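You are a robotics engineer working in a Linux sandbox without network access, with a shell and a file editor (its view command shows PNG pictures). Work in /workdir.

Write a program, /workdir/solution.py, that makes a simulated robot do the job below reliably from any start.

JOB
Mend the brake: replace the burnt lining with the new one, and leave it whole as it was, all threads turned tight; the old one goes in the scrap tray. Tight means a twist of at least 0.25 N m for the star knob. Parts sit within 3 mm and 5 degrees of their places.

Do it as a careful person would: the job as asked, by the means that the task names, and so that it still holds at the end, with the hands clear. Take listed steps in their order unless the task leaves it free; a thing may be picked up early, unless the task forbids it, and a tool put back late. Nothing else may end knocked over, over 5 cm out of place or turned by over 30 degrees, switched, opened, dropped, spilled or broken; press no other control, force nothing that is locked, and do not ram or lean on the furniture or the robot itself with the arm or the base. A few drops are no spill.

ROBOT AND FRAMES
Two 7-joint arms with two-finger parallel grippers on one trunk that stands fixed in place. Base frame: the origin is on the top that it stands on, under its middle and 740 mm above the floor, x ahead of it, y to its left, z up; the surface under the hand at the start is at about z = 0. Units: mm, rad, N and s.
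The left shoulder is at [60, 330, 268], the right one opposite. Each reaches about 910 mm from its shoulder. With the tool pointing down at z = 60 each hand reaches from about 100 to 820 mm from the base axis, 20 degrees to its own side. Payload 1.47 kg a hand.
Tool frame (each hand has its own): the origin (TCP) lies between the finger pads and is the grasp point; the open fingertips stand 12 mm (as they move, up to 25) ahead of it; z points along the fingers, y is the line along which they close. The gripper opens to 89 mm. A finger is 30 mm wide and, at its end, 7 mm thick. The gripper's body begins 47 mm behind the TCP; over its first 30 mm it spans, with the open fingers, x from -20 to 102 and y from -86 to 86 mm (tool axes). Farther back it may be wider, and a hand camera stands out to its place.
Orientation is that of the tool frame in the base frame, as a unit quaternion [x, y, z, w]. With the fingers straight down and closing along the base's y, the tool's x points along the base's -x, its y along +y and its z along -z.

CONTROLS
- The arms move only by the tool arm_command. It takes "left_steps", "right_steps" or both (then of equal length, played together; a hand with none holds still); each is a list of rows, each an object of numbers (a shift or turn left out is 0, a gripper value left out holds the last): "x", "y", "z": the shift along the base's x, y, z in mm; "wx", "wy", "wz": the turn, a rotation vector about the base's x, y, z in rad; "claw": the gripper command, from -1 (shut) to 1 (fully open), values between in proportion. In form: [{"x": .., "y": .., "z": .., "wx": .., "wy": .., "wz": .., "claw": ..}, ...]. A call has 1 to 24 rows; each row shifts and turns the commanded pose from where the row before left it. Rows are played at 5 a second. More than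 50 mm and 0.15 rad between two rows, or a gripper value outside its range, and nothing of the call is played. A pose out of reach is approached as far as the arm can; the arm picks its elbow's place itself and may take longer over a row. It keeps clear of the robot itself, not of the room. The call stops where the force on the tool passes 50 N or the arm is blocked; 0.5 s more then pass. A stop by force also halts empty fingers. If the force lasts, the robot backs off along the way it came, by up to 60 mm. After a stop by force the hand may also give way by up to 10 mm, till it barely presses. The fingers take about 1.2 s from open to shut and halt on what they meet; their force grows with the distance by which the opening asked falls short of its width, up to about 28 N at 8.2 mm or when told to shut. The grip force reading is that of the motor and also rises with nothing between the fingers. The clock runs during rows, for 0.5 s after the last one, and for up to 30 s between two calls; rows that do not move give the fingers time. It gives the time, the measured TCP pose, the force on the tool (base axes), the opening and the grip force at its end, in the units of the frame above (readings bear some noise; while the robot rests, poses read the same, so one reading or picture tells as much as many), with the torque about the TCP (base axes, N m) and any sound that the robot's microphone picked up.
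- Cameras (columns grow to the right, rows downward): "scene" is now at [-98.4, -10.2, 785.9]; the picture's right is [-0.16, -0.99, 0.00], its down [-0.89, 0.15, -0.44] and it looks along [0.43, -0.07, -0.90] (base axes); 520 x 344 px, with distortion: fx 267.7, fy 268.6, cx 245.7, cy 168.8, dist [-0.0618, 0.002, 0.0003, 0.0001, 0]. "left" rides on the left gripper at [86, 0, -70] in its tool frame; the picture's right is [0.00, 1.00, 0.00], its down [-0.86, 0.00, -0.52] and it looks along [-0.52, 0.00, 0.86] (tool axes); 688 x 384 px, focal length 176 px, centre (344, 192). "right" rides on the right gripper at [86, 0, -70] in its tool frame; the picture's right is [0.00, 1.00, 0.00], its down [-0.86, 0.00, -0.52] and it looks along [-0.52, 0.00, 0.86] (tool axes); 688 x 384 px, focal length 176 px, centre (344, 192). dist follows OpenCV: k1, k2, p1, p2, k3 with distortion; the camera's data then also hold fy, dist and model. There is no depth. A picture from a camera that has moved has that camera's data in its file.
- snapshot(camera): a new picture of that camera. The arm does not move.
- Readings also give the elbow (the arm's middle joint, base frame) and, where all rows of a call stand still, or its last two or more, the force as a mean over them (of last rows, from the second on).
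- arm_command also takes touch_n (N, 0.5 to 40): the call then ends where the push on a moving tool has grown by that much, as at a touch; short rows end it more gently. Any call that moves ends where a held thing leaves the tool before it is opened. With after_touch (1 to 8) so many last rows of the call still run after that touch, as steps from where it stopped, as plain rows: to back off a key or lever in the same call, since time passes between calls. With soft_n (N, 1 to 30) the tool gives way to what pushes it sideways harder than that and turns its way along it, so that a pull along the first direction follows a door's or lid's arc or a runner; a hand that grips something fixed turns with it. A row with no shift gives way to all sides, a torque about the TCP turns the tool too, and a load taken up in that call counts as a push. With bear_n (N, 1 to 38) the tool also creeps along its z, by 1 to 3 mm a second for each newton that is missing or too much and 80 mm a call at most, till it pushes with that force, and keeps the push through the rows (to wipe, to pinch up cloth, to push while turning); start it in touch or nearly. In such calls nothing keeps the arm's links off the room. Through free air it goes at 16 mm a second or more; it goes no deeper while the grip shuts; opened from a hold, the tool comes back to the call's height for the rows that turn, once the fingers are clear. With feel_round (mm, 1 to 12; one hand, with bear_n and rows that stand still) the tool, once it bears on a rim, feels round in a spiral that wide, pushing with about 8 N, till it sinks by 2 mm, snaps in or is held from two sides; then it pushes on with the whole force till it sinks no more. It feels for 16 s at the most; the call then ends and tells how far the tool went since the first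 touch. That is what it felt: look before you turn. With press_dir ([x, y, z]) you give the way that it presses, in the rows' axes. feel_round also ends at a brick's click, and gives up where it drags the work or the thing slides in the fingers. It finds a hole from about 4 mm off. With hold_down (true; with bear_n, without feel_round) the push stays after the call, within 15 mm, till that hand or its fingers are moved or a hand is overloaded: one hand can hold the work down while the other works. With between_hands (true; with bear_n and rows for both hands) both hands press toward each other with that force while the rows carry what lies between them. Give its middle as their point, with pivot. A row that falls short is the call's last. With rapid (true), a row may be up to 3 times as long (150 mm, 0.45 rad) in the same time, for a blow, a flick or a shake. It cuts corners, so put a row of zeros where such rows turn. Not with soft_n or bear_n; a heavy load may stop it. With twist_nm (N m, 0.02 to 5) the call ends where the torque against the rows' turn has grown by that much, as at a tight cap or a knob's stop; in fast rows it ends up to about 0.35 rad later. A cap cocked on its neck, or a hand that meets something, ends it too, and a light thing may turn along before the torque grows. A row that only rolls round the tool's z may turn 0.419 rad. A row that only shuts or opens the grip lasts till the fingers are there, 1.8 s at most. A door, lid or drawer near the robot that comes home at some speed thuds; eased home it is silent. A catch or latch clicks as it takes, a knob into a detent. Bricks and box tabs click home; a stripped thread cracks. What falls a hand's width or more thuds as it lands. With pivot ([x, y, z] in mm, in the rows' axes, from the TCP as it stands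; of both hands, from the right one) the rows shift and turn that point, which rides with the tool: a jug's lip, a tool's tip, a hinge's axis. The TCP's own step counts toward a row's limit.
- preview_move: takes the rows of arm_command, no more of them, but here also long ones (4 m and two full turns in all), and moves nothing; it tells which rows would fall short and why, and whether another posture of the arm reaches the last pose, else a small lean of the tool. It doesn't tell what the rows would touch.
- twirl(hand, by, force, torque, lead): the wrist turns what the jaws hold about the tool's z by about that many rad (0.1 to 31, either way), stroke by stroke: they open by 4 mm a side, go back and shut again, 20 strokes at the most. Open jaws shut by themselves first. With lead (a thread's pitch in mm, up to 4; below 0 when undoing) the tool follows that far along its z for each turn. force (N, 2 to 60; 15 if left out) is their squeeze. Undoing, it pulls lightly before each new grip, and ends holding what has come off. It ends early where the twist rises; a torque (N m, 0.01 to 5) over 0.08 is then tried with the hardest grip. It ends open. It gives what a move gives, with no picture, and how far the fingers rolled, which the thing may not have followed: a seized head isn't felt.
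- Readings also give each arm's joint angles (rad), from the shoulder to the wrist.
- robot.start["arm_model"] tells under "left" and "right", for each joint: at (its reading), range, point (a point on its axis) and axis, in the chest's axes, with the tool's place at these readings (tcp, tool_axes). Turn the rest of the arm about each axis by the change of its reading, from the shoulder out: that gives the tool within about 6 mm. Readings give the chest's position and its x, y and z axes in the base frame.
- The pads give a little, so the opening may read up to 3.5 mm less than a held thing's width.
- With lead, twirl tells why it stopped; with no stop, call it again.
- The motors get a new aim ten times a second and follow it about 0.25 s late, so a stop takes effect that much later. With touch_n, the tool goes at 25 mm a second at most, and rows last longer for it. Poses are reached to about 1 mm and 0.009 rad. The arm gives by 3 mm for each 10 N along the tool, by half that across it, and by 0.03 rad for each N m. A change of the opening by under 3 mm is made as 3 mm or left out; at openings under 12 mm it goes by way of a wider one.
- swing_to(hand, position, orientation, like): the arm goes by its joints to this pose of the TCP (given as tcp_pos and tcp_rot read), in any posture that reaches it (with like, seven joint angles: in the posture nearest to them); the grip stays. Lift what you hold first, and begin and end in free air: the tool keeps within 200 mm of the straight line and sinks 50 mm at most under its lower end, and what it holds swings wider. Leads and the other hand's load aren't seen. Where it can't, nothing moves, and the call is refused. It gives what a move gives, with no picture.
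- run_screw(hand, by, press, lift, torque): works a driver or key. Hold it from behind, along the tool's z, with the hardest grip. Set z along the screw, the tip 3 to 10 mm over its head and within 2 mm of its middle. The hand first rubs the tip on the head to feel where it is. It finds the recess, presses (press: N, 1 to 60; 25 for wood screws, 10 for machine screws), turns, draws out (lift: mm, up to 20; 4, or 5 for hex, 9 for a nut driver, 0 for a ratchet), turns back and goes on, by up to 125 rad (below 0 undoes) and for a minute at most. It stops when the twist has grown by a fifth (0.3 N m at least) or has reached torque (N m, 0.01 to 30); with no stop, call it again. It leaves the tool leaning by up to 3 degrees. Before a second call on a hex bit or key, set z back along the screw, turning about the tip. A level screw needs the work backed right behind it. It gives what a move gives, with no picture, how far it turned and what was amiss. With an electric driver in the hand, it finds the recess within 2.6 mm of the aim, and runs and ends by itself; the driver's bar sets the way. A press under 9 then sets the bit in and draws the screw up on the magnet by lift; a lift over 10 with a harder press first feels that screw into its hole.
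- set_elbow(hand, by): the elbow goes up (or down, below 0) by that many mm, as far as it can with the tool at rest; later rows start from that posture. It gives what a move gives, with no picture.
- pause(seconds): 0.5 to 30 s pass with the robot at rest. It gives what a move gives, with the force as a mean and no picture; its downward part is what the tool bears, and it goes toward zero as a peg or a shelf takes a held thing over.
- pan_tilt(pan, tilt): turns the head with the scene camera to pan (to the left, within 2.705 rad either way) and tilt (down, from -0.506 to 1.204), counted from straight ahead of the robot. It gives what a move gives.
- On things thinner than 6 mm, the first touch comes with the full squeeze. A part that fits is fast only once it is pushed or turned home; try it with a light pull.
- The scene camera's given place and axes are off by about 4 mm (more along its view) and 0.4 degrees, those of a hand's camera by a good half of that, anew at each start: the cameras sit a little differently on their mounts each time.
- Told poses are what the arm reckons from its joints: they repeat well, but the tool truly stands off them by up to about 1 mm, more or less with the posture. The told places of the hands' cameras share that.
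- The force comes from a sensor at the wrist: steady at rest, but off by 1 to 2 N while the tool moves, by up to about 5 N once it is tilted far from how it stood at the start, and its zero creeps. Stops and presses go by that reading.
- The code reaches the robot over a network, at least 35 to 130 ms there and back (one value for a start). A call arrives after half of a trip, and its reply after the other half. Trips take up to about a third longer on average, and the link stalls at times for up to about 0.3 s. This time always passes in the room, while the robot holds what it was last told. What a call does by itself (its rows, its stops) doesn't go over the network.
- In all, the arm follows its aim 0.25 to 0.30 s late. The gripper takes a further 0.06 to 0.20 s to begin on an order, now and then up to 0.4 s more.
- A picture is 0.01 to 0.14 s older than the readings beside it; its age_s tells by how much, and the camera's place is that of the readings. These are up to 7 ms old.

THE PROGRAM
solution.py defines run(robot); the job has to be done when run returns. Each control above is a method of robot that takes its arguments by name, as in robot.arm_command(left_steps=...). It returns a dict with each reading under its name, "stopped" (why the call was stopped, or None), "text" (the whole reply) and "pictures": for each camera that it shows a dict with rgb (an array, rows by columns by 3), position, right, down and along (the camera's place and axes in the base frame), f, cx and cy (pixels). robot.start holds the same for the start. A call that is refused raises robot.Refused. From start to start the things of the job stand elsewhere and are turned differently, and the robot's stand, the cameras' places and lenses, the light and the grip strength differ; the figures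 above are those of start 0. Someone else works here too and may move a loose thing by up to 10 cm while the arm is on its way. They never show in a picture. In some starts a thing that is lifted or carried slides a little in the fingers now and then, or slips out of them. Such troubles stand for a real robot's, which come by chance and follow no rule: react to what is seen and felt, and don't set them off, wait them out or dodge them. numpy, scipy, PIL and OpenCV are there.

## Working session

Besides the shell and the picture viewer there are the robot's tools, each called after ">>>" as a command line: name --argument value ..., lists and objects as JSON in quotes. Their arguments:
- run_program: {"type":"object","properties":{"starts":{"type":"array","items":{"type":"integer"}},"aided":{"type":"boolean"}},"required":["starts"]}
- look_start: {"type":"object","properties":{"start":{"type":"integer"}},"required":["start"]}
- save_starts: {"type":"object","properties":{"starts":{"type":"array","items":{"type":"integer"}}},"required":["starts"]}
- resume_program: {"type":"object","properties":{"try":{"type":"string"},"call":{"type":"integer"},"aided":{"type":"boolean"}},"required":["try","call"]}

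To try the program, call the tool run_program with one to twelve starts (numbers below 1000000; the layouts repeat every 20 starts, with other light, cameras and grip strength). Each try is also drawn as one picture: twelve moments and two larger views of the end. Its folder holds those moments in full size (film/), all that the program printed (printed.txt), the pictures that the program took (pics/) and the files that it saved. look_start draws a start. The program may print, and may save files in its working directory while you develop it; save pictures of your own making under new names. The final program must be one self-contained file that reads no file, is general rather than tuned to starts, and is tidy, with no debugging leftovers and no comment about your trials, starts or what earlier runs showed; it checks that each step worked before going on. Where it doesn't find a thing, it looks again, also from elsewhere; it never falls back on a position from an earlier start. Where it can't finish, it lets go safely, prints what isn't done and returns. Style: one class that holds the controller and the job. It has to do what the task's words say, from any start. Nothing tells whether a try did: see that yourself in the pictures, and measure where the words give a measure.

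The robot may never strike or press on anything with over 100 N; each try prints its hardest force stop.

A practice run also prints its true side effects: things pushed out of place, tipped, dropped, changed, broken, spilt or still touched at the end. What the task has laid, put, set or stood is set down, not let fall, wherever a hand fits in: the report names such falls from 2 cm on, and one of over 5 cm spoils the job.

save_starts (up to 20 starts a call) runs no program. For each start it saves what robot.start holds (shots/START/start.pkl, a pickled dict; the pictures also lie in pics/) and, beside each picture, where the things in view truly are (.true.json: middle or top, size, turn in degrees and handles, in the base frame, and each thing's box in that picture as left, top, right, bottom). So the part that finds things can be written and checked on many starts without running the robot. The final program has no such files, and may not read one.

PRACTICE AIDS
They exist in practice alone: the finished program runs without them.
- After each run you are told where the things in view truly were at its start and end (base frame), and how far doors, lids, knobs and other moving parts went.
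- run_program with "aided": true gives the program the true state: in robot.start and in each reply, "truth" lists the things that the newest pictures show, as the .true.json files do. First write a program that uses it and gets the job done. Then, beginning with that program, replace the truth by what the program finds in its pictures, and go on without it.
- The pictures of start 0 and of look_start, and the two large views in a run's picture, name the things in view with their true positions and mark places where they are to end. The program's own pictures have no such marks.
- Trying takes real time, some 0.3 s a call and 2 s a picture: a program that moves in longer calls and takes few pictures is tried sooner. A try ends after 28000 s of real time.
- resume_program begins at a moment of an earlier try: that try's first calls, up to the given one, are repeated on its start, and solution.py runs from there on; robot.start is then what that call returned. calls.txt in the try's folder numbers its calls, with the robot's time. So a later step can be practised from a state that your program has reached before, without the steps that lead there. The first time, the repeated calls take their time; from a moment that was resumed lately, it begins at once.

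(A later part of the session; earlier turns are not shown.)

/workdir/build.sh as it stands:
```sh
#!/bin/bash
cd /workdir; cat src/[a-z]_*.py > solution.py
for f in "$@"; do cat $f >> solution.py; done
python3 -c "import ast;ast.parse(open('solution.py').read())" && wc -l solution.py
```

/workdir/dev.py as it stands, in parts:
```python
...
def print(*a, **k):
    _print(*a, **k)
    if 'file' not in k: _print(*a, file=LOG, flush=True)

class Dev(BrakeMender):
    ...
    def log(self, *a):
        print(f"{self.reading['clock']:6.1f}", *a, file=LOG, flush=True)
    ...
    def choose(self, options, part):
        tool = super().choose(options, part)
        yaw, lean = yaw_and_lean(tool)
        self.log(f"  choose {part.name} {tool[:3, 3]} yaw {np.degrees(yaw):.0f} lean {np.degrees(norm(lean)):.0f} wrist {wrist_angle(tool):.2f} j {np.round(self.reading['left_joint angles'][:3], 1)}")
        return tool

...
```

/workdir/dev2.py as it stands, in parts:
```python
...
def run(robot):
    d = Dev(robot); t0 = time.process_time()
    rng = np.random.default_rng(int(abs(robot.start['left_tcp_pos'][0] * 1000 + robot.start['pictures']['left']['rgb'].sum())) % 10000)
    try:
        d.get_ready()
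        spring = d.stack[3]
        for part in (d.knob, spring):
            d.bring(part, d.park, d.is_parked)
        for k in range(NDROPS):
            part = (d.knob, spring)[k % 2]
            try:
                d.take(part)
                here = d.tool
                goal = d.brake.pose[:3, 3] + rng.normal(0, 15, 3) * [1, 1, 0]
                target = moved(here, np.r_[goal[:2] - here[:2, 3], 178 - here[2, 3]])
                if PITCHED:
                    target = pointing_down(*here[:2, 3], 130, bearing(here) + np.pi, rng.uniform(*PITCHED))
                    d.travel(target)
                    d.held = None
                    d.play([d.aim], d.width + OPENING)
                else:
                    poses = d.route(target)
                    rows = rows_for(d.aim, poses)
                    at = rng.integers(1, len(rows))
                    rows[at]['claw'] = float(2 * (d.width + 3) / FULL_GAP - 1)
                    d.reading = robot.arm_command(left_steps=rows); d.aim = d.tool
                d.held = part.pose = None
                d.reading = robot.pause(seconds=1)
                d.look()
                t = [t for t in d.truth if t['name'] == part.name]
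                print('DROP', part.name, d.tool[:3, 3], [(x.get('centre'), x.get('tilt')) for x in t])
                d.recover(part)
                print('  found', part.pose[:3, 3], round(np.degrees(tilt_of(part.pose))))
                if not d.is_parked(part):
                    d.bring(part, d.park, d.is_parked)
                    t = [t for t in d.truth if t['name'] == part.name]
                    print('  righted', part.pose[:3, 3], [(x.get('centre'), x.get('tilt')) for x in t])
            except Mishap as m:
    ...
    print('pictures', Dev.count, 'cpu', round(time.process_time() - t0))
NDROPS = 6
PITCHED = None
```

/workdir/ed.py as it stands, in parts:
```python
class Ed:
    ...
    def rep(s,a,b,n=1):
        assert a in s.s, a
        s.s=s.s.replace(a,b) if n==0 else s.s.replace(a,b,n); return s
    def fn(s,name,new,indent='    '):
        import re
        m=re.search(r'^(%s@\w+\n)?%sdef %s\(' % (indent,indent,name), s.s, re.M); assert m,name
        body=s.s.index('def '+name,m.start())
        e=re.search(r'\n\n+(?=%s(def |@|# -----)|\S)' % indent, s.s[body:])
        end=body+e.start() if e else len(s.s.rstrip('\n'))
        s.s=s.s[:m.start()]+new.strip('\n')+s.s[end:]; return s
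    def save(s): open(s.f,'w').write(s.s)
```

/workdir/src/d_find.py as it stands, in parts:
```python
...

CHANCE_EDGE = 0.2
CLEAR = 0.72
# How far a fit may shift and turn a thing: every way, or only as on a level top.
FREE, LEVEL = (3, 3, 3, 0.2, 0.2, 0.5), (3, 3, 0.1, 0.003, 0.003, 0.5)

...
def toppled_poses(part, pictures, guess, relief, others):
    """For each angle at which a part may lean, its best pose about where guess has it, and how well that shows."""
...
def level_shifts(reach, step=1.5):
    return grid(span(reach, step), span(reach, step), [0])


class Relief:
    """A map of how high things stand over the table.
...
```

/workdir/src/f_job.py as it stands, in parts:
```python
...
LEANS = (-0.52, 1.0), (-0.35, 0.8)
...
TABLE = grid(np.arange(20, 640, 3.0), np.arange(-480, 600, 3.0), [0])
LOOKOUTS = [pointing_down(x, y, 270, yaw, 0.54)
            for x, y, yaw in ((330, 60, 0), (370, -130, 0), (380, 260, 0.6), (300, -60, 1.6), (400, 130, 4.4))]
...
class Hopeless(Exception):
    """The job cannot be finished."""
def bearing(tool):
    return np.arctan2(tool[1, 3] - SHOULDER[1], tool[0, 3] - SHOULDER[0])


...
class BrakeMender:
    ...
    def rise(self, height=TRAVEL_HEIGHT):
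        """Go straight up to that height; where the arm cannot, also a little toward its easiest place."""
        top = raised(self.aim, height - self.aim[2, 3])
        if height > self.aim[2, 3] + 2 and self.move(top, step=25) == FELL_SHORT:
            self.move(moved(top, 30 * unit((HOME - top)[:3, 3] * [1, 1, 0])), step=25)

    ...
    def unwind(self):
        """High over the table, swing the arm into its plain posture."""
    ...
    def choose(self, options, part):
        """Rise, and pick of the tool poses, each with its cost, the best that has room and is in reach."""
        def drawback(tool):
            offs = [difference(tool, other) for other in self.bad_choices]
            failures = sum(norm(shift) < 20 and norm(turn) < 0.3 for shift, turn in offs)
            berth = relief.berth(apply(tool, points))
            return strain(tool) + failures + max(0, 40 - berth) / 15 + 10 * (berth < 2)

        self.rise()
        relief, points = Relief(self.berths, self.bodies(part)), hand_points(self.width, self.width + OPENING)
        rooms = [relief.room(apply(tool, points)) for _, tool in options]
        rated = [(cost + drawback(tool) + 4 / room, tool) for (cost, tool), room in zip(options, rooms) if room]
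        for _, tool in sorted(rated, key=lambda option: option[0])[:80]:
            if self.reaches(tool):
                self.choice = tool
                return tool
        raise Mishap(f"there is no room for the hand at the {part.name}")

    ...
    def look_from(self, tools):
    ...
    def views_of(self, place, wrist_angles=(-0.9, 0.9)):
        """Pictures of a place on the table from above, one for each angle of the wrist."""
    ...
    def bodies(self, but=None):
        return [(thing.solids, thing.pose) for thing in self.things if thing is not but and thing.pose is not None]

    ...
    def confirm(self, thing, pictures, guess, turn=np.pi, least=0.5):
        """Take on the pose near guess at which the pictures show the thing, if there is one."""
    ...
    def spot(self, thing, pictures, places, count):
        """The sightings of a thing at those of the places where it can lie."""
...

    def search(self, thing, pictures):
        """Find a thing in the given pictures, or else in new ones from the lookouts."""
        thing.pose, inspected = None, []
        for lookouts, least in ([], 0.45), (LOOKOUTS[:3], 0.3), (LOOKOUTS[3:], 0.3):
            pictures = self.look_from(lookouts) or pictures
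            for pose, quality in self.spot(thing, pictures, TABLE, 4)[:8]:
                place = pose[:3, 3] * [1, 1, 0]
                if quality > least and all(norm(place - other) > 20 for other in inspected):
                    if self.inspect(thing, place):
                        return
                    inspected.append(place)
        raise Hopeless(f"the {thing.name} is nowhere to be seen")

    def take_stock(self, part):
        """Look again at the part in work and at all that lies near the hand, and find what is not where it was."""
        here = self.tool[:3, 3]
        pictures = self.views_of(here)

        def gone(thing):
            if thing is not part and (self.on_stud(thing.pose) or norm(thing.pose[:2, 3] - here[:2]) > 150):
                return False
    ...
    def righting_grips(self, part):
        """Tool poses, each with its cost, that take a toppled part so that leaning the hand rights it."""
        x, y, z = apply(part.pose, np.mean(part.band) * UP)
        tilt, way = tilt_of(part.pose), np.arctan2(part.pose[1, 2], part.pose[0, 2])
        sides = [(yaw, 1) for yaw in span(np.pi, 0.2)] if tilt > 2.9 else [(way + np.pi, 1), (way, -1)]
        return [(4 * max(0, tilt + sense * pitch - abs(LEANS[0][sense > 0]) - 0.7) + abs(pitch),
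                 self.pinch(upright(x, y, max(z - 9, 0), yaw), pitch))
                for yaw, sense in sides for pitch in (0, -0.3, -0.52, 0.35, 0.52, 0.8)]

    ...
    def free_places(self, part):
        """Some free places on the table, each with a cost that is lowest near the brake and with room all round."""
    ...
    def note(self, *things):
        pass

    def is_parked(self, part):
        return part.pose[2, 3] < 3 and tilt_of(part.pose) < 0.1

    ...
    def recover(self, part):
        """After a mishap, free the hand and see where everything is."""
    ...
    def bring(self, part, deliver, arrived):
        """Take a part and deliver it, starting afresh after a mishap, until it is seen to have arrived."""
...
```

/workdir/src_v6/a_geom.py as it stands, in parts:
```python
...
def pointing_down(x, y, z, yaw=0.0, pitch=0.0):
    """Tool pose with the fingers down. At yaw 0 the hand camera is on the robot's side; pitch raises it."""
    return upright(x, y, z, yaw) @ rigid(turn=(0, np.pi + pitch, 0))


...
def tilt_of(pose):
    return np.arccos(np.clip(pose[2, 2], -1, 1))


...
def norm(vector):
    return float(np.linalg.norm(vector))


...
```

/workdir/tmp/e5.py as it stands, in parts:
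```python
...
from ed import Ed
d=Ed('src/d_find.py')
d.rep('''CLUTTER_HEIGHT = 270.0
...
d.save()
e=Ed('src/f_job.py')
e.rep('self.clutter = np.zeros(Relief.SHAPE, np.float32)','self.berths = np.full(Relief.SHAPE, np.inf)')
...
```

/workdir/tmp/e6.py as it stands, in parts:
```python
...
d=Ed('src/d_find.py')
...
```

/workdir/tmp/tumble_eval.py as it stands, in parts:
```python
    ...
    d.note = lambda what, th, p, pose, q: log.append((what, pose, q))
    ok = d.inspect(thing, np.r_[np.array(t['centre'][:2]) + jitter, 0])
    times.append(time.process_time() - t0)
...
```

>>> resume_program --try "069_start201" --call 175 --aided true

```text
start 201: the program ran to its end; ended at 986 s after 452 calls; force stops 0; side effects: none; picture: runs/073_start201/film.png
truly, at the start (base frame, mm): lining middle [279.0, 207.0, 6.0], turned 61.0 degrees; brake disc middle [310.0, 50.0, 58.0], turned -90.0 degrees; lining middle [322.0, 50.0, 69.0], turned -90.0 degrees; spring plate middle [310.0, 50.0, 91.0], turned -90.0 degrees; star knob middle [310.0, 50.0, 119.0], turned -90.0 degrees; burnt lining middle [322.0, 50.0, 46.0], turned -90.0 degrees; scrap top [454.0, -218.0, 4.0], turned -73.0 degrees; scrap tray middle [454.0, -218.0, 13.0], turned -73.0 degrees; brake leaflet middle [642.0, 112.0, 133.0], turned -104.0 degrees
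truly, at the end (base frame, mm): lining middle [279.0, 207.0, 6.0], turned 61.0 degrees; brake disc middle [310.0, 50.0, 58.0], turned -90.0 degrees; lining middle [322.0, 51.0, 70.0], turned -90.0 degrees; spring plate middle [310.0, 51.0, 91.0], turned 66.0 degrees; star knob middle [379.0, -106.0, 12.0], turned -65.0 degrees; burnt lining middle [322.0, 50.0, 46.0], turned -90.0 degrees; scrap top [454.0, -218.0, 4.0], turned -73.0 degrees; scrap tray middle [454.0, -218.0, 13.0], turned -73.0 degrees; brake leaflet middle [642.0, 112.0, 133.0], turned -104.0 degrees
0 -0.52 45.5 dz 1.0 gap 45.5 ... -19.0 180 45.5
1 0 45.5 dz 0.9 gap 45.5 ... -14.0 180 45.5
2 -0.52 22 dz 0.5 gap 21.5 ... -34.0 180 21.5
3 -0.52 45.5 dz 0.9 gap 45.5 ... -18.0 180 45.5
4 0 45.5 dz -0.0 gap 45.5 ... -14.0 180 45.5
no truth []
5 -0.52 22 dz 0.8 gap 21.5 ... -34.0 180 21.5
6 -0.52 45.5 dz 0.5 gap 45.5 ... -19.0 180 45.5
7 0 45.5 dz 0.4 gap 45.5 ... -14.0 180 45.5
no truth []
8 -0.52 22 dz 0.8 gap 21.5 ... -34.0 180 21.5
9 -0.52 45.5 dz 1.1 gap 45.2 ... -18.0 180 45.2
10 0 45.5 dz 1.5 gap 45.2 ... -16.0 180 45.2
11 -0.52 22 dz 0.6 gap 21.5 ... -34.0 180 21.5
12 -0.52 45.5 dz 1.1 gap 45.2 ... -19.0 180 45.2
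no truth []
13 0 45.5 dz 0.6 gap 45.2 ... -15.0 180 45.2
14 -0.52 22 dz 1.1 gap 21.5 ... -34.0 180 21.5
no truth []
15 -0.52 45.5 dz 0.3 gap 45.2 ... -19.0 180 45.2
16 0 45.5 dz 1.0 gap 45.2 ... -15.0 180 45.2
no truth []
17 -0.52 22 dz 0.6 gap 21.5 ... -34.0 180 21.5
18 -0.52 45.5 dz 0.8 gap 45.2 ... -18.0 180 45.2
19 0 45.5 dz 0.7 gap 45.2 ... -14.0 180 45.2
20 -0.52 22 dz 0.1 gap 21.5 ... -34.0 180 21.5
21 -0.52 45.5 dz 0.3 gap 45.2 ... -18.0 180 45.2
22 0 45.5 dz 0.8 gap 45.2 ... -15.0 180 45.2
23 -0.52 22 dz 0.8 gap 21.5 ... -34.0 180 21.5
24 -0.52 45.5 dz 0.2 gap 45.2 ... -19.0 180 45.2
no truth []
25 0 45.5 dz 0.5 gap 45.2 ... -15.0 180 45.2
no truth []
26 -0.52 22 dz 0.6 gap 21.5 ... -34.0 180 21.5
27 -0.52 45.5 dz 0.9 gap 45.2 ... -19.0 180 45.2
no truth []
28 0 45.5 dz 0.2 gap 45.2 ... -14.0 180 45.2
29 -0.52 22 dz 1.0 gap 21.5 ... -34.0 180 21.5
```

```bash
cd /workdir && python3 - <<'EOF'
import glob,re,collections,numpy as np
q=collections.defaultdict(list); nviews=collections.Counter()
for f in glob.glob('runs/0[4-6]*_start*/log.txt'):
    L=open(f).read().split('\n')
    for a,b in zip(L,L[1:]):
        m=re.search(r'confirm ([a-z ]+) \[([\d, ]+)\] q=([\d.]+)',b)
        if m and 'sighting' in a:
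            q[m.group(1)].append(float(m.group(3))); nviews[len(m.group(2).split(','))]+=1
        m=re.search(r'calibrate brake \[([\d, ]+)\]',b)
        if m: nviews['cal',len(m.group(1).split(','))]+=1
for k,v in q.items(): print(k,len(v),np.round(np.percentile(v,[0,2,10,50,90]),2))
print(nviews)
EOF
```

```text
scrap tray 33 [0.63 0.63 0.66 0.76 0.82]
new lining 37 [0.79 0.8  0.84 0.88 0.92]
star knob 18 [0.54 0.61 0.81 0.89 0.95]
spring plate 16 [0.74 0.75 0.76 0.86 0.88]
brake disc 4 [0.82 0.82 0.84 0.88 0.94]
upper lining 2 [0.88 0.88 0.88 0.89 0.9 ]
Counter({2: 110, ('cal', 5): 33})
```

```bash
cd /workdir && python3 - <<'EOF'
from ed import Ed
e = Ed('src/f_job.py')
e.fn('inspect', '''
    def inspect(self, thing, place, least):
        """Look closely at a place and take on the thing's pose if it shows at least so well. Returns how well it does."""
        pictures, others = self.views_of(place), self.bodies(thing)
        found = self.spot(thing, pictures, place + level_shifts(30 if thing.is_part else 9, 3), 1)
        if found and (found[0][1] < 0.8 or tilt_of(found[0][0]) > 0.1):
            found += toppled_poses(thing, pictures, found[0][0], Relief(self.berths, others), others)
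        pose, quality = max(found, key=lambda sighting: sighting[1], default=(None, 0))
        self.note("inspected", thing, pictures, pose, quality)
        if quality > least:
            self.confirm(thing, pictures, pose)
        return quality
''')
e.fn('search', '''
    def search(self, thing, pictures):
        """Find a thing in the given pictures, or else in new ones from the lookouts.

        Print and shadows can look like a toppled part, so a faint likeness counts only where there is no better one.
        """
        thing.pose, inspected = None, []
        for lookouts, least in ([], 0.45), (LOOKOUTS[:3], 0.3), (LOOKOUTS[3:], 0.3):
            pictures = self.look_from(lookouts) or pictures
            for pose, quality in self.spot(thing, pictures, TABLE, 4)[:8]:
                place = pose[:3, 3] * [1, 1, 0]
                if quality > least and all(norm(place - other) > 20 for other, _ in inspected):
                    inspected.append((place, self.inspect(thing, place, PLAIN if thing.is_part else FAINT)))
                    if thing.pose is not None:
                        return
        if inspected:
            self.inspect(thing, max(inspected, key=lambda each: each[1])[0], FAINT)
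        if thing.pose is None:
            raise Hopeless(f"the {thing.name} is nowhere to be seen")
''')
e.rep('''        self.rise()
        pictures = []
        for tool in tools:
''', '''        self.rise()
        if not all(map(self.reaches, tools)):
            self.unwind()
        pictures = []
        for tool in tools:
''')
e.save()
e = Ed('src/d_find.py')
e.rep('CHANCE_EDGE = 0.2\nCLEAR = 0.72\n', 'CHANCE_EDGE = 0.2\n# How well a thing may show in pictures, from 0 to 1.\nFAINT, PLAIN, CLEAR = 0.52, 0.66, 0.72\n')
e.save()
s=open('tmp/tumble_eval.py').read()
s=s.replace("ok = d.inspect(thing, np.r_[np.array(t['centre'][:2]) + jitter, 0])","d.inspect(thing, np.r_[np.array(t['centre'][:2]) + jitter, 0], FAINT); ok = thing.pose is not None")
open('tmp/tumble_eval.py','w').write(s)
EOF
cat > tmp/r_body.py <<'EOF'
    part = d.knob; part.pose = None; d.width = part.width
    try:
        d.recover(part)
        if not d.is_parked(part): d.bring(part, d.park, d.is_parked)
        print('parked', part.pose[:3, 3], [t for t in d.truth or [] if t['name'] == part.name])
    except Exception:
        print(traceback.format_exc()[-400:])
EOF
cat tmp/r_head.py tmp/r_body.py > tmp/r1.py; ./build.sh dev.py tmp/r1.py
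```

```text
1699 solution.py
```

>>> resume_program --try "069_start201" --call 175 --aided true

```text
start 201: the program ran to its end; ended at 541 s after 73 calls; force stops 0; side effects: none; picture: runs/074_start201/film.png
truly, at the start (base frame, mm): lining middle [279.0, 207.0, 6.0], turned 61.0 degrees; brake disc middle [310.0, 50.0, 58.0], turned -90.0 degrees; lining middle [322.0, 50.0, 69.0], turned -90.0 degrees; spring plate middle [310.0, 50.0, 91.0], turned -90.0 degrees; star knob middle [310.0, 50.0, 119.0], turned -90.0 degrees; burnt lining middle [322.0, 50.0, 46.0], turned -90.0 degrees; scrap top [454.0, -218.0, 4.0], turned -73.0 degrees; scrap tray middle [454.0, -218.0, 13.0], turned -73.0 degrees; brake leaflet middle [642.0, 112.0, 133.0], turned -104.0 degrees
truly, at the end (base frame, mm): lining middle [279.0, 207.0, 6.0], turned 61.0 degrees; star knob middle [309.0, -83.0, 12.0], turned 126.0 degrees; burnt lining middle [322.0, 50.0, 46.0], turned -90.0 degrees; scrap top [454.0, -218.0, 4.0], turned -73.0 degrees; scrap tray middle [454.0, -218.0, 13.0], turned -73.0 degrees; brake leaflet middle [642.0, 112.0, 133.0], turned -104.0 degrees
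parked [310.15 -82.44   0.  ] [{'name': 'star knob', 'centre': [309.0, -83.0, 12.0], 'size': [46.0, 46.0, 24.0], 'yaw': 126.0, 'tilt': 0, 'foot_top_z': [0.0, 24.0]}]
```

```bash
cd /workdir && cut -c1-170 runs/074_start201/log.txt | grep -v sighting | head -70
```

```text
 399.4 TAKE_STOCK star knob
 400.3 UNWIND
 415.9 SEARCH star knob
 441.6   inspected star knob [3, 4] q=0.90 s=-0.2 [ 361.7 -103.3   24. ] yaw 4.0 tilt 180.0 | err [ 0.7  0.7 24. ] -25.0 tilt 180
 441.6   confirm star knob [3, 4] q=0.90 s=-0.2 [ 361.7 -103.3   24. ] yaw 4.0 tilt 180.0 | err [ 0.7  0.7 24. ] -25.0 tilt 180
 441.6 TAKE star knob
 441.6   choose star knob [ 364.39 -106.99   29.95] yaw 126 lean 30 wrist 0.02 j [0.7 0.2 0.3]
 454.3   confirm star knob [5] q=0.93 s=-0.1 [ 361.5 -102.6   24. ] yaw 4.0 tilt 180.0 | err [ 0.5  1.4 24. ] -25.0 tilt 180
 461.9 PARK star knob
 463.9   choose star knob [305.44 -76.86  27.12] yaw 129 lean 57 wrist 0.14 j [0.8 0.8 0.4]
 468.4   gauge star knob [6] q=0.77 s=-0.0 [309.6 -81.1  66.2] yaw 38.3 tilt 92.6 | err [-6.4 10.9 10.7] 18.9 tilt 93
 473.3     stop: row 6 (the force on the tool changed  [304.7 -77.5  28. ] F [0.0, -0.8, 0.0] T [-0.03, -0.06, 0.08]
 473.3   down star knob [] q=0.00 s=-0.0 [309.3 -81.7  21.9] yaw 37.7 tilt 92.6 | err [-5.7 10.3 10.4] 19.3 tilt 93 F [0.0, -0.8, 0.0] T [-0.03, -0.06, 0.08]
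 475.5   confirm star knob [7] q=0.68 s=0.1 [311.5 -78.2  22.1] yaw 38.6 tilt 92.8 | err [-6.5 10.8 11.1] 12.5 tilt 90
 475.5 TAKE star knob
 475.5 UNWIND
 482.6   choose star knob [322.04 -90.91  37.99] yaw 130 lean 0 wrist 0.14 j [ 0.8 -0.3 -0. ]
 488.0   confirm star knob [8] q=0.65 s=-0.3 [309.9 -77.2  22.1] yaw 40.2 tilt 92.8 | err [-8.1 11.8 11.1] 14.1 tilt 90
 495.5 PARK star knob
 497.3   choose star knob [305.83 -78.7   28.72] yaw 129 lean 57 wrist 0.14 j [0.8 0.1 0.3]
 501.2   SLID star knob [9] q=0.79 s=-0.1 [310.1 -81.7  52.1] yaw 58.8 tilt 31.3 | err [-2.9  6.3  0.1] -5.0 tilt 33
 506.1     stop: row 7 (the force on the tool changed  [306.  -80.4  27.5] F [-0.5, -0.8, 0.0] T [-0.06, -0.08, 0.1]
 506.1   down star knob [] q=0.00 s=-0.1 [309.3 -82.    5.8] yaw 59.7 tilt 35.2 | err [-3.7  7.   1.3] -6.0 tilt 37 F [-0.5, -0.8, 0.0] T [-0.06, -0.08, 0.1]
 508.5   confirm star knob [10] q=0.75 s=0.1 [308.6 -83.5   6.1] yaw 58.7 tilt 35.4 | err [-3.4  6.5  2.1] -11.0 tilt 37
 508.5 TAKE star knob
 508.5 UNWIND
 515.9   choose star knob [320.91 -98.85  39.23] yaw 123 lean 15 wrist 0.04 j [ 0.8 -0.3 -0. ]
 521.5   confirm star knob [11] q=0.84 s=0.0 [308.5 -84.    6.1] yaw 63.7 tilt 35.4 | err [-3.5  6.   2.1] -6.0 tilt 37
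 529.1 PARK star knob
 530.8   choose star knob [309.1  -78.5   37.95] yaw 117 lean 20 wrist -0.07 j [0.9 0.4 0.2]
 533.9   gauge star knob [12] q=0.82 s=-0.1 [311.4 -80.7  44.8] yaw 65.0 tilt 0.4 | err [ 1.4  1.3 -0.2] 2.3 tilt 2
 538.8     stop: row 6 (the force on the tool changed  [308.4 -80.1  38.4] F [0.0, -0.3, 0.2] T [0.01, -0.03, 0.02]
 538.8   down star knob [] q=0.00 s=-0.1 [310.4 -82.3   0.2] yaw 63.6 tilt 0.2 | err [ 1.4  0.7 -0.3] 1.9 tilt 3 F [0.0, -0.3, 0.2] T [0.01, -0.03, 0.02]
 541.2   confirm star knob [13] q=0.90 s=-0.1 [310.1 -82.4   0. ] yaw 61.8 tilt 0.0 | err [1.1 0.6 0. ] 0.1 tilt 0
parked [310.15 -82.44   0.  ] [{'name': 'star knob', 'centre': [309.0, -83.0, 12.0], 'size': [46.0, 46.0, 24.0], 'yaw': 126.0, 'tilt': 0, 'foot_top_z': [0.0, 24.0]}]
```

```bash
cd /workdir && python3 - <<'EOF'
from ed import Ed
e = Ed('src/f_job.py')
e.rep('abs(LEANS[0][sense > 0]) - 0.7) + abs(pitch),', 'abs(LEANS[0][sense > 0]) - 0.4) + abs(pitch),')
e.rep('max(z - 9, 0), yaw), pitch))', 'max(z - 12, 0), yaw), pitch))')
e.save()
EOF
sed -i 's/^PITCHED = None/PITCHED = (0.7, 1.0)/' dev2.py; sed -i "s/for t in d.truth if/for t in d.truth or [] if/g" dev2.py; ./build.sh dev.py dev2.py
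```

```text
1728 solution.py
```

>>> run_program --starts '[83,112,109,94]' --aided true

```text
start 83: the program ran to its end; ended at 483 s after 320 calls; force stops 0; side effects: none; picture: runs/075_start83/film.png
truly, at the start (base frame, mm): lining middle [212.0, 223.0, 6.0], turned -65.0 degrees; brake disc middle [260.0, 100.0, 58.0], turned -90.0 degrees; lining middle [272.0, 100.0, 69.0], turned -90.0 degrees; spring plate middle [260.0, 100.0, 91.0], turned -90.0 degrees; star knob middle [260.0, 100.0, 119.0], turned -90.0 degrees; burnt lining middle [272.0, 100.0, 46.0], turned -90.0 degrees; scrap top [214.0, -81.0, 4.0], turned -78.0 degrees; brake leaflet middle [545.0, -25.0, 133.0], turned -79.0 degrees
truly, at the end (base frame, mm): lining middle [212.0, 223.0, 6.0], turned -65.0 degrees; brake disc middle [260.0, 100.0, 58.0], turned -90.0 degrees; lining middle [271.0, 100.0, 70.0], turned -90.0 degrees; spring plate middle [364.0, -40.0, 16.0], turned 43.0 degrees; star knob middle [324.0, 239.0, 12.0], turned -11.0 degrees; burnt lining middle [271.0, 100.0, 46.0], turned -90.0 degrees; scrap top [214.0, -81.0, 4.0], turned -78.0 degrees; brake leaflet middle [545.0, -25.0, 133.0], turned -79.0 degrees; scrap tray middle [214.0, -81.0, 13.0], turned -78.0 degrees
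MISHAP the hand was held up on its way: the arm fell short
DROP spring plate [344.8 -28.  130.2] [([375.0, -67.0, 16.0], 0)]
  found [374.68 -67.17  -0.02] 0
MISHAP the hand was held up on its way: the arm fell short
DROP spring plate [374.  -65.7 130.5] [([401.0, -96.0, 16.0], 0)]
  found [401.04 -96.56  -0.  ] 0
MISHAP the hand was held up on its way: the arm fell short
MISHAP the spring plate is not where it was
pictures 53 cpu 62

start 112: the program ran to its end; ended at 583 s after 340 calls; force stops 0; side effects: none; picture: runs/075_start112/film.png
truly, at the start (base frame, mm): lining middle [209.0, 369.0, 6.0], turned -63.0 degrees; brake disc middle [260.0, 50.0, 58.0], turned -90.0 degrees; lining middle [272.0, 50.0, 69.0], turned -90.0 degrees; spring plate middle [260.0, 50.0, 91.0], turned -90.0 degrees; star knob middle [260.0, 50.0, 119.0], turned -90.0 degrees; burnt lining middle [272.0, 50.0, 46.0], turned -90.0 degrees; scrap top [224.0, -209.0, 4.0], turned -113.0 degrees; brake leaflet middle [541.0, -54.0, 133.0], turned -90.0 degrees
truly, at the end (base frame, mm): lining middle [209.0, 369.0, 6.0], turned -63.0 degrees; brake disc middle [260.0, 50.0, 58.0], turned -90.0 degrees; lining middle [271.0, 50.0, 70.0], turned -90.0 degrees; spring plate middle [242.0, -108.0, 20.0], turned 56.0 degrees; star knob middle [378.0, 91.0, 12.0], turned -91.0 degrees; burnt lining middle [272.0, 50.0, 46.0], turned -90.0 degrees; scrap top [221.0, -210.0, 4.0], turned -114.0 degrees; scrap tray middle [221.0, -210.0, 13.0], turned -114.0 degrees; brake leaflet middle [541.0, -54.0, 133.0], turned -90.0 degrees
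MISHAP the hand was held up on its way: the arm fell short
DROP spring plate [286.3 -84.7 130. ] [([310.0, -128.0, 16.0], 0)]
  found [ 309.62 -128.47    0.  ] 0
MISHAP the hand was held up on its way: the arm fell short
Trying again: the star knob slipped out of the fingers.
DROP spring plate [ 309.7 -128.8  130.7] [([326.0, -160.0, 16.0], 0)]
  found [ 325.76 -160.34    0.01] 0
MISHAP the star knob slipped out of the fingers
MISHAP the spring plate slipped out of the fingers
pictures 56 cpu 128

start 109: the program ran to its end; ended at 776 s after 502 calls; force stops 0; side effects: none; picture: runs/075_start109/film.png
truly, at the start (base frame, mm): lining middle [307.0, 268.0, 6.0], turned 83.0 degrees; brake disc middle [310.0, 100.0, 58.0], turned -90.0 degrees; lining middle [322.0, 100.0, 69.0], turned -90.0 degrees; spring plate middle [310.0, 100.0, 91.0], turned -90.0 degrees; star knob middle [310.0, 100.0, 119.0], turned -90.0 degrees; burnt lining middle [322.0, 100.0, 46.0], turned -90.0 degrees; scrap top [226.0, -163.0, 4.0], turned -123.0 degrees; brake leaflet middle [556.0, 127.0, 133.0], turned -92.0 degrees; scrap tray middle [226.0, -163.0, 13.0], turned -123.0 degrees; wrapped toilet roll middle [742.0, 630.0, 49.0], turned -5.0 degrees
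truly, at the end (base frame, mm): lining middle [307.0, 268.0, 6.0], turned 83.0 degrees; brake disc middle [310.0, 100.0, 58.0], turned -90.0 degrees; lining middle [321.0, 100.0, 70.0], turned -90.0 degrees; spring plate middle [326.0, -43.0, 16.0], turned -78.0 degrees; star knob middle [197.0, 89.0, 12.0], turned 67.0 degrees; burnt lining middle [322.0, 100.0, 46.0], turned -90.0 degrees; scrap top [226.0, -163.0, 4.0], turned -123.0 degrees; scrap tray middle [226.0, -163.0, 13.0], turned -123.0 degrees; brake leaflet middle [556.0, 127.0, 133.0], turned -92.0 degrees
MISHAP the hand was held up on its way: the arm fell short
DROP spring plate [329.9 -32.5 130.4] [([295.0, 7.0, 16.0], 180)]
  found [296.64   6.51  31.53] 178
Trying again: the spring plate is not where it was put.
Trying again: the spring plate is not where it was put.
Trying again: the spring plate is not where it was put.
  righted [279.84 -34.04   0.01] [([279.0, -33.0, 16.0], 0)]
MISHAP the hand was held up on its way: the arm fell short
DROP spring plate [278.5 -31.9 130.1] [([254.0, -24.0, 20.0], 109)]
  found [261.77 -37.77  24.23] 111
Trying again: the spring plate is not where it was put.
  righted [333.53 -35.54   0.  ] [([333.0, -34.0, 16.0], 0)]
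MISHAP the hand was held up on its way: the arm fell short
DROP spring plate [331.8 -34.8 130.4] [([333.0, -18.0, 20.0], 109)]
  found [343.54 -29.7   24.9 ] 110
Trying again: the spring plate is not where it was put.
  righted [327.6  -43.71   0.01] [([326.0, -43.0, 16.0], 0)]
pictures 89 cpu 139

start 94: the program ran to its end; ended at 618 s after 404 calls; force stops 0; side effects: none; picture: runs/075_start94/film.png
truly, at the start (base frame, mm): lining middle [171.0, 241.0, 6.0], turned 21.0 degrees; brake disc middle [310.0, 50.0, 58.0], turned -90.0 degrees; lining middle [322.0, 50.0, 69.0], turned -90.0 degrees; spring plate middle [310.0, 50.0, 91.0], turned -90.0 degrees; star knob middle [310.0, 50.0, 119.0], turned -90.0 degrees; burnt lining middle [322.0, 50.0, 46.0], turned -90.0 degrees; scrap top [315.0, -266.0, 4.0], turned -111.0 degrees; brake leaflet middle [602.0, -58.0, 133.0], turned -104.0 degrees; scrap tray middle [315.0, -266.0, 13.0], turned -111.0 degrees
truly, at the end (base frame, mm): lining middle [171.0, 241.0, 6.0], turned 21.0 degrees; brake disc middle [310.0, 50.0, 58.0], turned -90.0 degrees; lining middle [322.0, 50.0, 70.0], turned -90.0 degrees; spring plate middle [197.0, -39.0, 16.0], turned -2.0 degrees; star knob middle [309.0, 182.0, 12.0], turned 112.0 degrees; burnt lining middle [322.0, 50.0, 46.0], turned -90.0 degrees; scrap top [315.0, -266.0, 4.0], turned -111.0 degrees; scrap tray middle [315.0, -266.0, 13.0], turned -111.0 degrees; brake leaflet middle [602.0, -58.0, 133.0], turned -104.0 degrees
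MISHAP the hand was held up on its way: the arm fell short
DROP spring plate [310.7 -82.5 130.3] [([335.0, -127.0, 16.0], 0)]
  found [ 335.67 -126.63   -0.02] 0
MISHAP the hand was held up on its way: the arm fell short
DROP spring plate [ 336.7 -126.6  130.3] [([322.0, -114.0, 20.0], 109)]
  found [ 330.53 -125.25   24.  ] 111
Trying again: the spring plate is not where it was put.
  righted [258.95 -79.56   0.01] [([258.0, -80.0, 16.0], 0)]
MISHAP the hand was held up on its way: the arm fell short
DROP spring plate [259.3 -79.5 129.8] [([257.0, -62.0, 20.0], 109)]
  found [263.06 -74.33  23.  ] 110
Trying again: the spring plate is not where it was put.
  righted [198.02 -38.92   0.01] [([197.0, -39.0, 16.0], 0)]
pictures 70 cpu 107
```

```bash
cd /workdir && diff -r src_v6 src | grep -c '^[<>]'; python3 - <<'EOF'
s=open('dev2.py').read()
s=s.replace("target = pointing_down(*here[:2, 3], 130, bearing(here) + np.pi, rng.uniform(*PITCHED))",
"""spot = list(d.free_places(part))[0][1]
                    options = [pointing_down(*spot[:2], 150, yaw, rng.uniform(*PITCHED)) for yaw in rng.uniform(0, 6.28, 30)]
                    target = d.choose([(0, t) for t in options], part)""")
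s=s.replace("part = (d.knob, spring)[k % 2]","part = d.knob")
s=s.replace("for part in (d.knob, spring):","for part in (d.knob,):")
s=s.replace("NDROPS = 6","NDROPS = 5")
open('dev2.py','w').write(s)
EOF
./build.sh dev.py dev2.py; grep -v "sighting" runs/075_start112/log.txt | cut -c1-150 | grep -B3 -A1 slipped
```

```text
81
1730 solution.py
 362.9     stop: l short [287.  180.5 179.2] F [-0.8, 0.8, 0.5] T [0.0, -0.02, -0.03]
MISHAP the hand was held up on its way: the arm fell short
 362.9 TAKE_STOCK star knob
Trying again: the star knob slipped out of the fingers.
 366.9 UNWIND
--
 485.8 TAKE star knob
 485.8   choose star knob [372.29 104.46  29.95] yaw -0 lean 30 wrist -2.52 j [0.9 0.3 0.3]
 494.6   confirm star knob [47] q=0.82 s=-0.0 [376.9 104.3  24. ] yaw -17.2 tilt 180.0 | err [-0.1 -0.7 24. ] -25.7 tilt 180
MISHAP the star knob slipped out of the fingers
 506.8 TAKE_STOCK star knob
--
 539.7 TAKE spring plate
 539.7   choose spring plate [ 325.76 -160.33   25.24] yaw 31 lean 0 wrist -1.53 j [ 0.7 -0.2  0.1]
 551.5   confirm spring plate [52] q=0.95 s=-0.3 [ 326.4 -159.7    0. ] yaw 0.6 tilt 0.0 | err [0.4 0.3 0. ] 0.0 tilt 0
MISHAP the spring plate slipped out of the fingers
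 562.6 TAKE_STOCK spring plate
```

>>> run_program --starts '[83,112,109,94]' --aided true

```text
start 83: the program ran to its end; ended at 1720 s after 932 calls; force stops 0; side effects: none; picture: runs/076_start83/film.png
truly, at the start (base frame, mm): lining middle [212.0, 223.0, 6.0], turned -65.0 degrees; brake disc middle [260.0, 100.0, 58.0], turned -90.0 degrees; lining middle [272.0, 100.0, 69.0], turned -90.0 degrees; spring plate middle [260.0, 100.0, 91.0], turned -90.0 degrees; star knob middle [260.0, 100.0, 119.0], turned -90.0 degrees; burnt lining middle [272.0, 100.0, 46.0], turned -90.0 degrees; scrap top [214.0, -81.0, 4.0], turned -78.0 degrees; brake leaflet middle [545.0, -25.0, 133.0], turned -79.0 degrees
truly, at the end (base frame, mm): lining middle [212.0, 223.0, 6.0], turned -65.0 degrees; brake disc middle [260.0, 100.0, 58.0], turned -90.0 degrees; lining middle [270.0, 100.0, 70.0], turned -91.0 degrees; spring plate middle [259.0, 100.0, 91.0], turned -90.0 degrees; star knob middle [325.0, 238.0, 12.0], turned 70.0 degrees; burnt lining middle [271.0, 100.0, 46.0], turned -90.0 degrees; scrap top [214.0, -81.0, 4.0], turned -78.0 degrees; brake leaflet middle [545.0, -25.0, 133.0], turned -79.0 degrees; scrap tray middle [214.0, -81.0, 13.0], turned -78.0 degrees
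DROP star knob [324.6 240.8 150.6] [([449.0, 345.0, 12.0], 180)]
  found [449.05 345.87  24.  ] 180
Trying again: the star knob slipped out of the fingers.
  righted [326.14 236.26   0.  ] [([327.0, 236.0, 12.0], 0)]
DROP star knob [324.6 240.1 149.8] [([354.0, 101.0, 12.0], 180)]
  found [353.6  100.89  24.11] 177
Trying again: the star knob is not where it was put.
  righted [328.53 236.31   0.  ] [([329.0, 236.0, 12.0], 0)]
DROP star knob [324.3 240.8 149.8] [([376.0, 79.0, 12.0], 180)]
  found [375.72  78.68  24.  ] 180
Trying again: the fingers met something on the way to the star knob.
Trying again: the fingers met something on the way to the star knob.
Trying again: the fingers met something on the way to the star knob.
Trying again: the fingers met something on the way to the star knob.
Trying again: the fingers met something on the way to the star knob.
Trying again: the fingers met something on the way to the star knob.
Trying again: the star knob is not where it was put.
Trying again: the star knob slipped out of the fingers.
Trying again: the star knob is not where it was put.
  righted [324.64 242.06  -0.01] [([325.0, 242.0, 12.0], 0)]
DROP star knob [322.3 240.6 150.6] [([394.0, 339.0, 12.0], 180)]
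  found [393.94 339.23  24.  ] 180
Trying again: the star knob is not where it was put.
  righted [327.59 240.47  -0.01] [([328.0, 240.0, 12.0], 0)]
DROP star knob [324.3 240.3 149.9] [([437.0, 272.0, 12.0], 180)]
  found [436.33 272.82  24.01] 180
Trying again: the fingers missed the star knob.
  righted [324.55 238.79  -0.01] [([325.0, 238.0, 12.0], 0)]
pictures 177 cpu 552

start 112: the program ran to its end; ended at 915 s after 517 calls; force stops 0; side effects: none; picture: runs/076_start112/film.png
truly, at the start (base frame, mm): lining middle [209.0, 369.0, 6.0], turned -63.0 degrees; brake disc middle [260.0, 50.0, 58.0], turned -90.0 degrees; lining middle [272.0, 50.0, 69.0], turned -90.0 degrees; spring plate middle [260.0, 50.0, 91.0], turned -90.0 degrees; star knob middle [260.0, 50.0, 119.0], turned -90.0 degrees; burnt lining middle [272.0, 50.0, 46.0], turned -90.0 degrees; scrap top [224.0, -209.0, 4.0], turned -113.0 degrees; brake leaflet middle [541.0, -54.0, 133.0], turned -90.0 degrees
truly, at the end (base frame, mm): lining middle [209.0, 369.0, 6.0], turned -63.0 degrees; brake disc middle [260.0, 50.0, 58.0], turned -90.0 degrees; lining middle [272.0, 50.0, 70.0], turned -90.0 degrees; spring plate middle [260.0, 50.0, 91.0], turned -90.0 degrees; star knob middle [293.0, -84.0, 12.0], turned -4.0 degrees; burnt lining middle [272.0, 50.0, 46.0], turned -90.0 degrees; scrap top [224.0, -209.0, 4.0], turned -113.0 degrees; scrap tray middle [224.0, -209.0, 13.0], turned -113.0 degrees; brake leaflet middle [541.0, -54.0, 133.0], turned -90.0 degrees
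DROP star knob [286.9 181.7 149.8] [([403.0, 245.0, 12.0], 180)]
  found [402.96 244.13  24.  ] 180
Trying again: the star knob slipped out of the fingers.
  righted [288.74 -84.37   0.  ] [([289.0, -84.0, 12.0], 0)]
DROP star knob [285.4 181.4 149.9] [([413.0, 244.0, 12.0], 180)]
  found [413.29 243.26  24.  ] 180
Trying again: the star knob slipped out of the fingers.
Trying again: the star knob is not where it was put.
  righted [286.12 -87.37  -0.02] [([286.0, -86.0, 12.0], 0)]
DROP star knob [286.5 182.4 149.8] [([293.0, 181.0, 12.0], 0)]
  found [293.34 180.02  -0.02] 0
DROP star knob [285.5 181.3 149.8] [([418.0, 297.0, 12.0], 180)]
  found [418.24 296.4   24.  ] 180
Trying again: the star knob is not where it was put.
  righted [289.65 184.02  -0.02] [([290.0, 185.0, 12.0], 0)]
DROP star knob [284.6 183.  149.9] [([409.0, 185.0, 12.0], 180)]
  found [409.59 184.91  24.  ] 180
  righted [291.49 -84.95  -0.  ] [([293.0, -84.0, 12.0], 0)]
pictures 87 cpu 209

start 109: the program ran to its end; ended at 948 s after 579 calls; force stops 0; side effects: none; picture: runs/076_start109/film.png
truly, at the start (base frame, mm): lining middle [307.0, 268.0, 6.0], turned 83.0 degrees; brake disc middle [310.0, 100.0, 58.0], turned -90.0 degrees; lining middle [322.0, 100.0, 69.0], turned -90.0 degrees; spring plate middle [310.0, 100.0, 91.0], turned -90.0 degrees; star knob middle [310.0, 100.0, 119.0], turned -90.0 degrees; burnt lining middle [322.0, 100.0, 46.0], turned -90.0 degrees; scrap top [226.0, -163.0, 4.0], turned -123.0 degrees; brake leaflet middle [556.0, 127.0, 133.0], turned -92.0 degrees; scrap tray middle [226.0, -163.0, 13.0], turned -123.0 degrees; wrapped toilet roll middle [742.0, 630.0, 49.0], turned -5.0 degrees
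truly, at the end (base frame, mm): lining middle [307.0, 268.0, 6.0], turned 83.0 degrees; brake disc middle [310.0, 100.0, 58.0], turned -90.0 degrees; lining middle [322.0, 100.0, 70.0], turned -90.0 degrees; spring plate middle [310.0, 100.0, 91.0], turned -90.0 degrees; star knob middle [331.0, -38.0, 12.0], turned 84.0 degrees; burnt lining middle [322.0, 100.0, 46.0], turned -90.0 degrees; scrap top [225.0, -163.0, 4.0], turned -123.0 degrees; scrap tray middle [225.0, -163.0, 13.0], turned -123.0 degrees; brake leaflet middle [556.0, 127.0, 133.0], turned -92.0 degrees
DROP star knob [328.3 -31.6 149.6] [([352.0, -167.0, 12.0], 180)]
  found [ 352.87 -168.78   25.56] 179
Trying again: the star knob is not where it was put.
  righted [328.59 -32.93   0.  ] [([327.0, -32.0, 12.0], 0)]
DROP star knob [328.1 -32.5 150.6] [([433.0, -184.0, 12.0], 180)]
  found [ 434.81 -185.2    24.01] 180
Trying again: the star knob is not where it was put.
  righted [317.51 -33.83   0.01] [([316.0, -33.0, 12.0], 0)]
DROP star knob [327.7 -32.3 150.7] [([411.0, -150.0, 12.0], 180)]
  found [ 412.54 -151.16   24.01] 180
Trying again: the star knob is not where it was put.
  righted [275.04 -32.75   0.  ] [([274.0, -31.0, 12.0], 0)]
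DROP star knob [328.1 -30.8 150.2] [([363.0, -256.0, 16.0], 37)]
  found [ 366.5  -250.64    7.79] 37
  righted [326.57 -32.54   0.  ] [([326.0, -32.0, 12.0], 0)]
DROP star knob [328.3 -31.7 150.3] [([338.0, -53.0, 23.0], 90)]
  found [347.27 -63.99  23.  ] 92
Trying again: the star knob is not where it was put.
  righted [332.05 -38.94   0.01] [([331.0, -38.0, 12.0], 0)]
pictures 97 cpu 273

start 94: the program ran to its end; ended at 799 s after 451 calls; force stops 0; side effects: rb wheel on the floor; picture: runs/076_start94/film.png
truly, at the start (base frame, mm): lining middle [171.0, 241.0, 6.0], turned 21.0 degrees; brake disc middle [310.0, 50.0, 58.0], turned -90.0 degrees; lining middle [322.0, 50.0, 69.0], turned -90.0 degrees; spring plate middle [310.0, 50.0, 91.0], turned -90.0 degrees; star knob middle [310.0, 50.0, 119.0], turned -90.0 degrees; burnt lining middle [322.0, 50.0, 46.0], turned -90.0 degrees; scrap top [315.0, -266.0, 4.0], turned -111.0 degrees; brake leaflet middle [602.0, -58.0, 133.0], turned -104.0 degrees; scrap tray middle [315.0, -266.0, 13.0], turned -111.0 degrees
truly, at the end (base frame, mm): lining middle [171.0, 241.0, 6.0], turned 21.0 degrees; brake disc middle [310.0, 50.0, 58.0], turned -90.0 degrees; lining middle [322.0, 50.0, 70.0], turned -90.0 degrees; spring plate middle [310.0, 50.0, 91.0], turned -90.0 degrees; burnt lining middle [322.0, 50.0, 46.0], turned -90.0 degrees; scrap top [313.0, -273.0, 4.0], turned -109.0 degrees; brake leaflet middle [602.0, -58.0, 133.0], turned -104.0 degrees; scrap tray middle [313.0, -273.0, 13.0], turned -109.0 degrees
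DROP star knob [312.1 -81.9 150. ] [([337.0, -165.0, 12.0], 180)]
  found [ 338.22 -165.2    24.01] 180
Trying again: the star knob is not where it was.
  righted [307.76 -81.36  -0.  ] [([306.0, -81.0, 12.0], 0)]
DROP star knob [311.7 -81.8 150.4] [([327.0, -118.0, 12.0], 0)]
  found [ 328.69 -118.26   -0.01] 0
DROP star knob [311.7 -81.8 149.8] [([418.0, -187.0, 12.0], 180)]
  found [ 418.63 -186.94   25.48] 178
Trying again: the star knob slipped out of the fingers.

    ~~~~~~~~~~~~~~~^^^^^^
  File "solution.py", line 1668, in method
    return getattr(BrakeMender, name)(self, *a, **k)
           ~~~~~~~~~~~~~~~~~~~~~~~~~~^^^^^^^^^^^^^^^
  File "solution.py", line 1176, in take_stock
    self.search(thing, pictures)
    ~~~~~~~~~~~^^^^^^^^^^^^^^^^^
  File "solution.py", line 1668, in method
    return getattr(BrakeMender, name)(self, *a, **k)
           ~~~~~~~~~~~~~~~~~~~~~~~~~~^^^^^^^^^^^^^^^
  File "solution.py", line 1155, in search
    raise Hopeless(f"the {thing.name} is nowhere to be seen")
<run_path>.Hopeless: the star knob is nowhere to be seen

pictures 86 cpu 271
```

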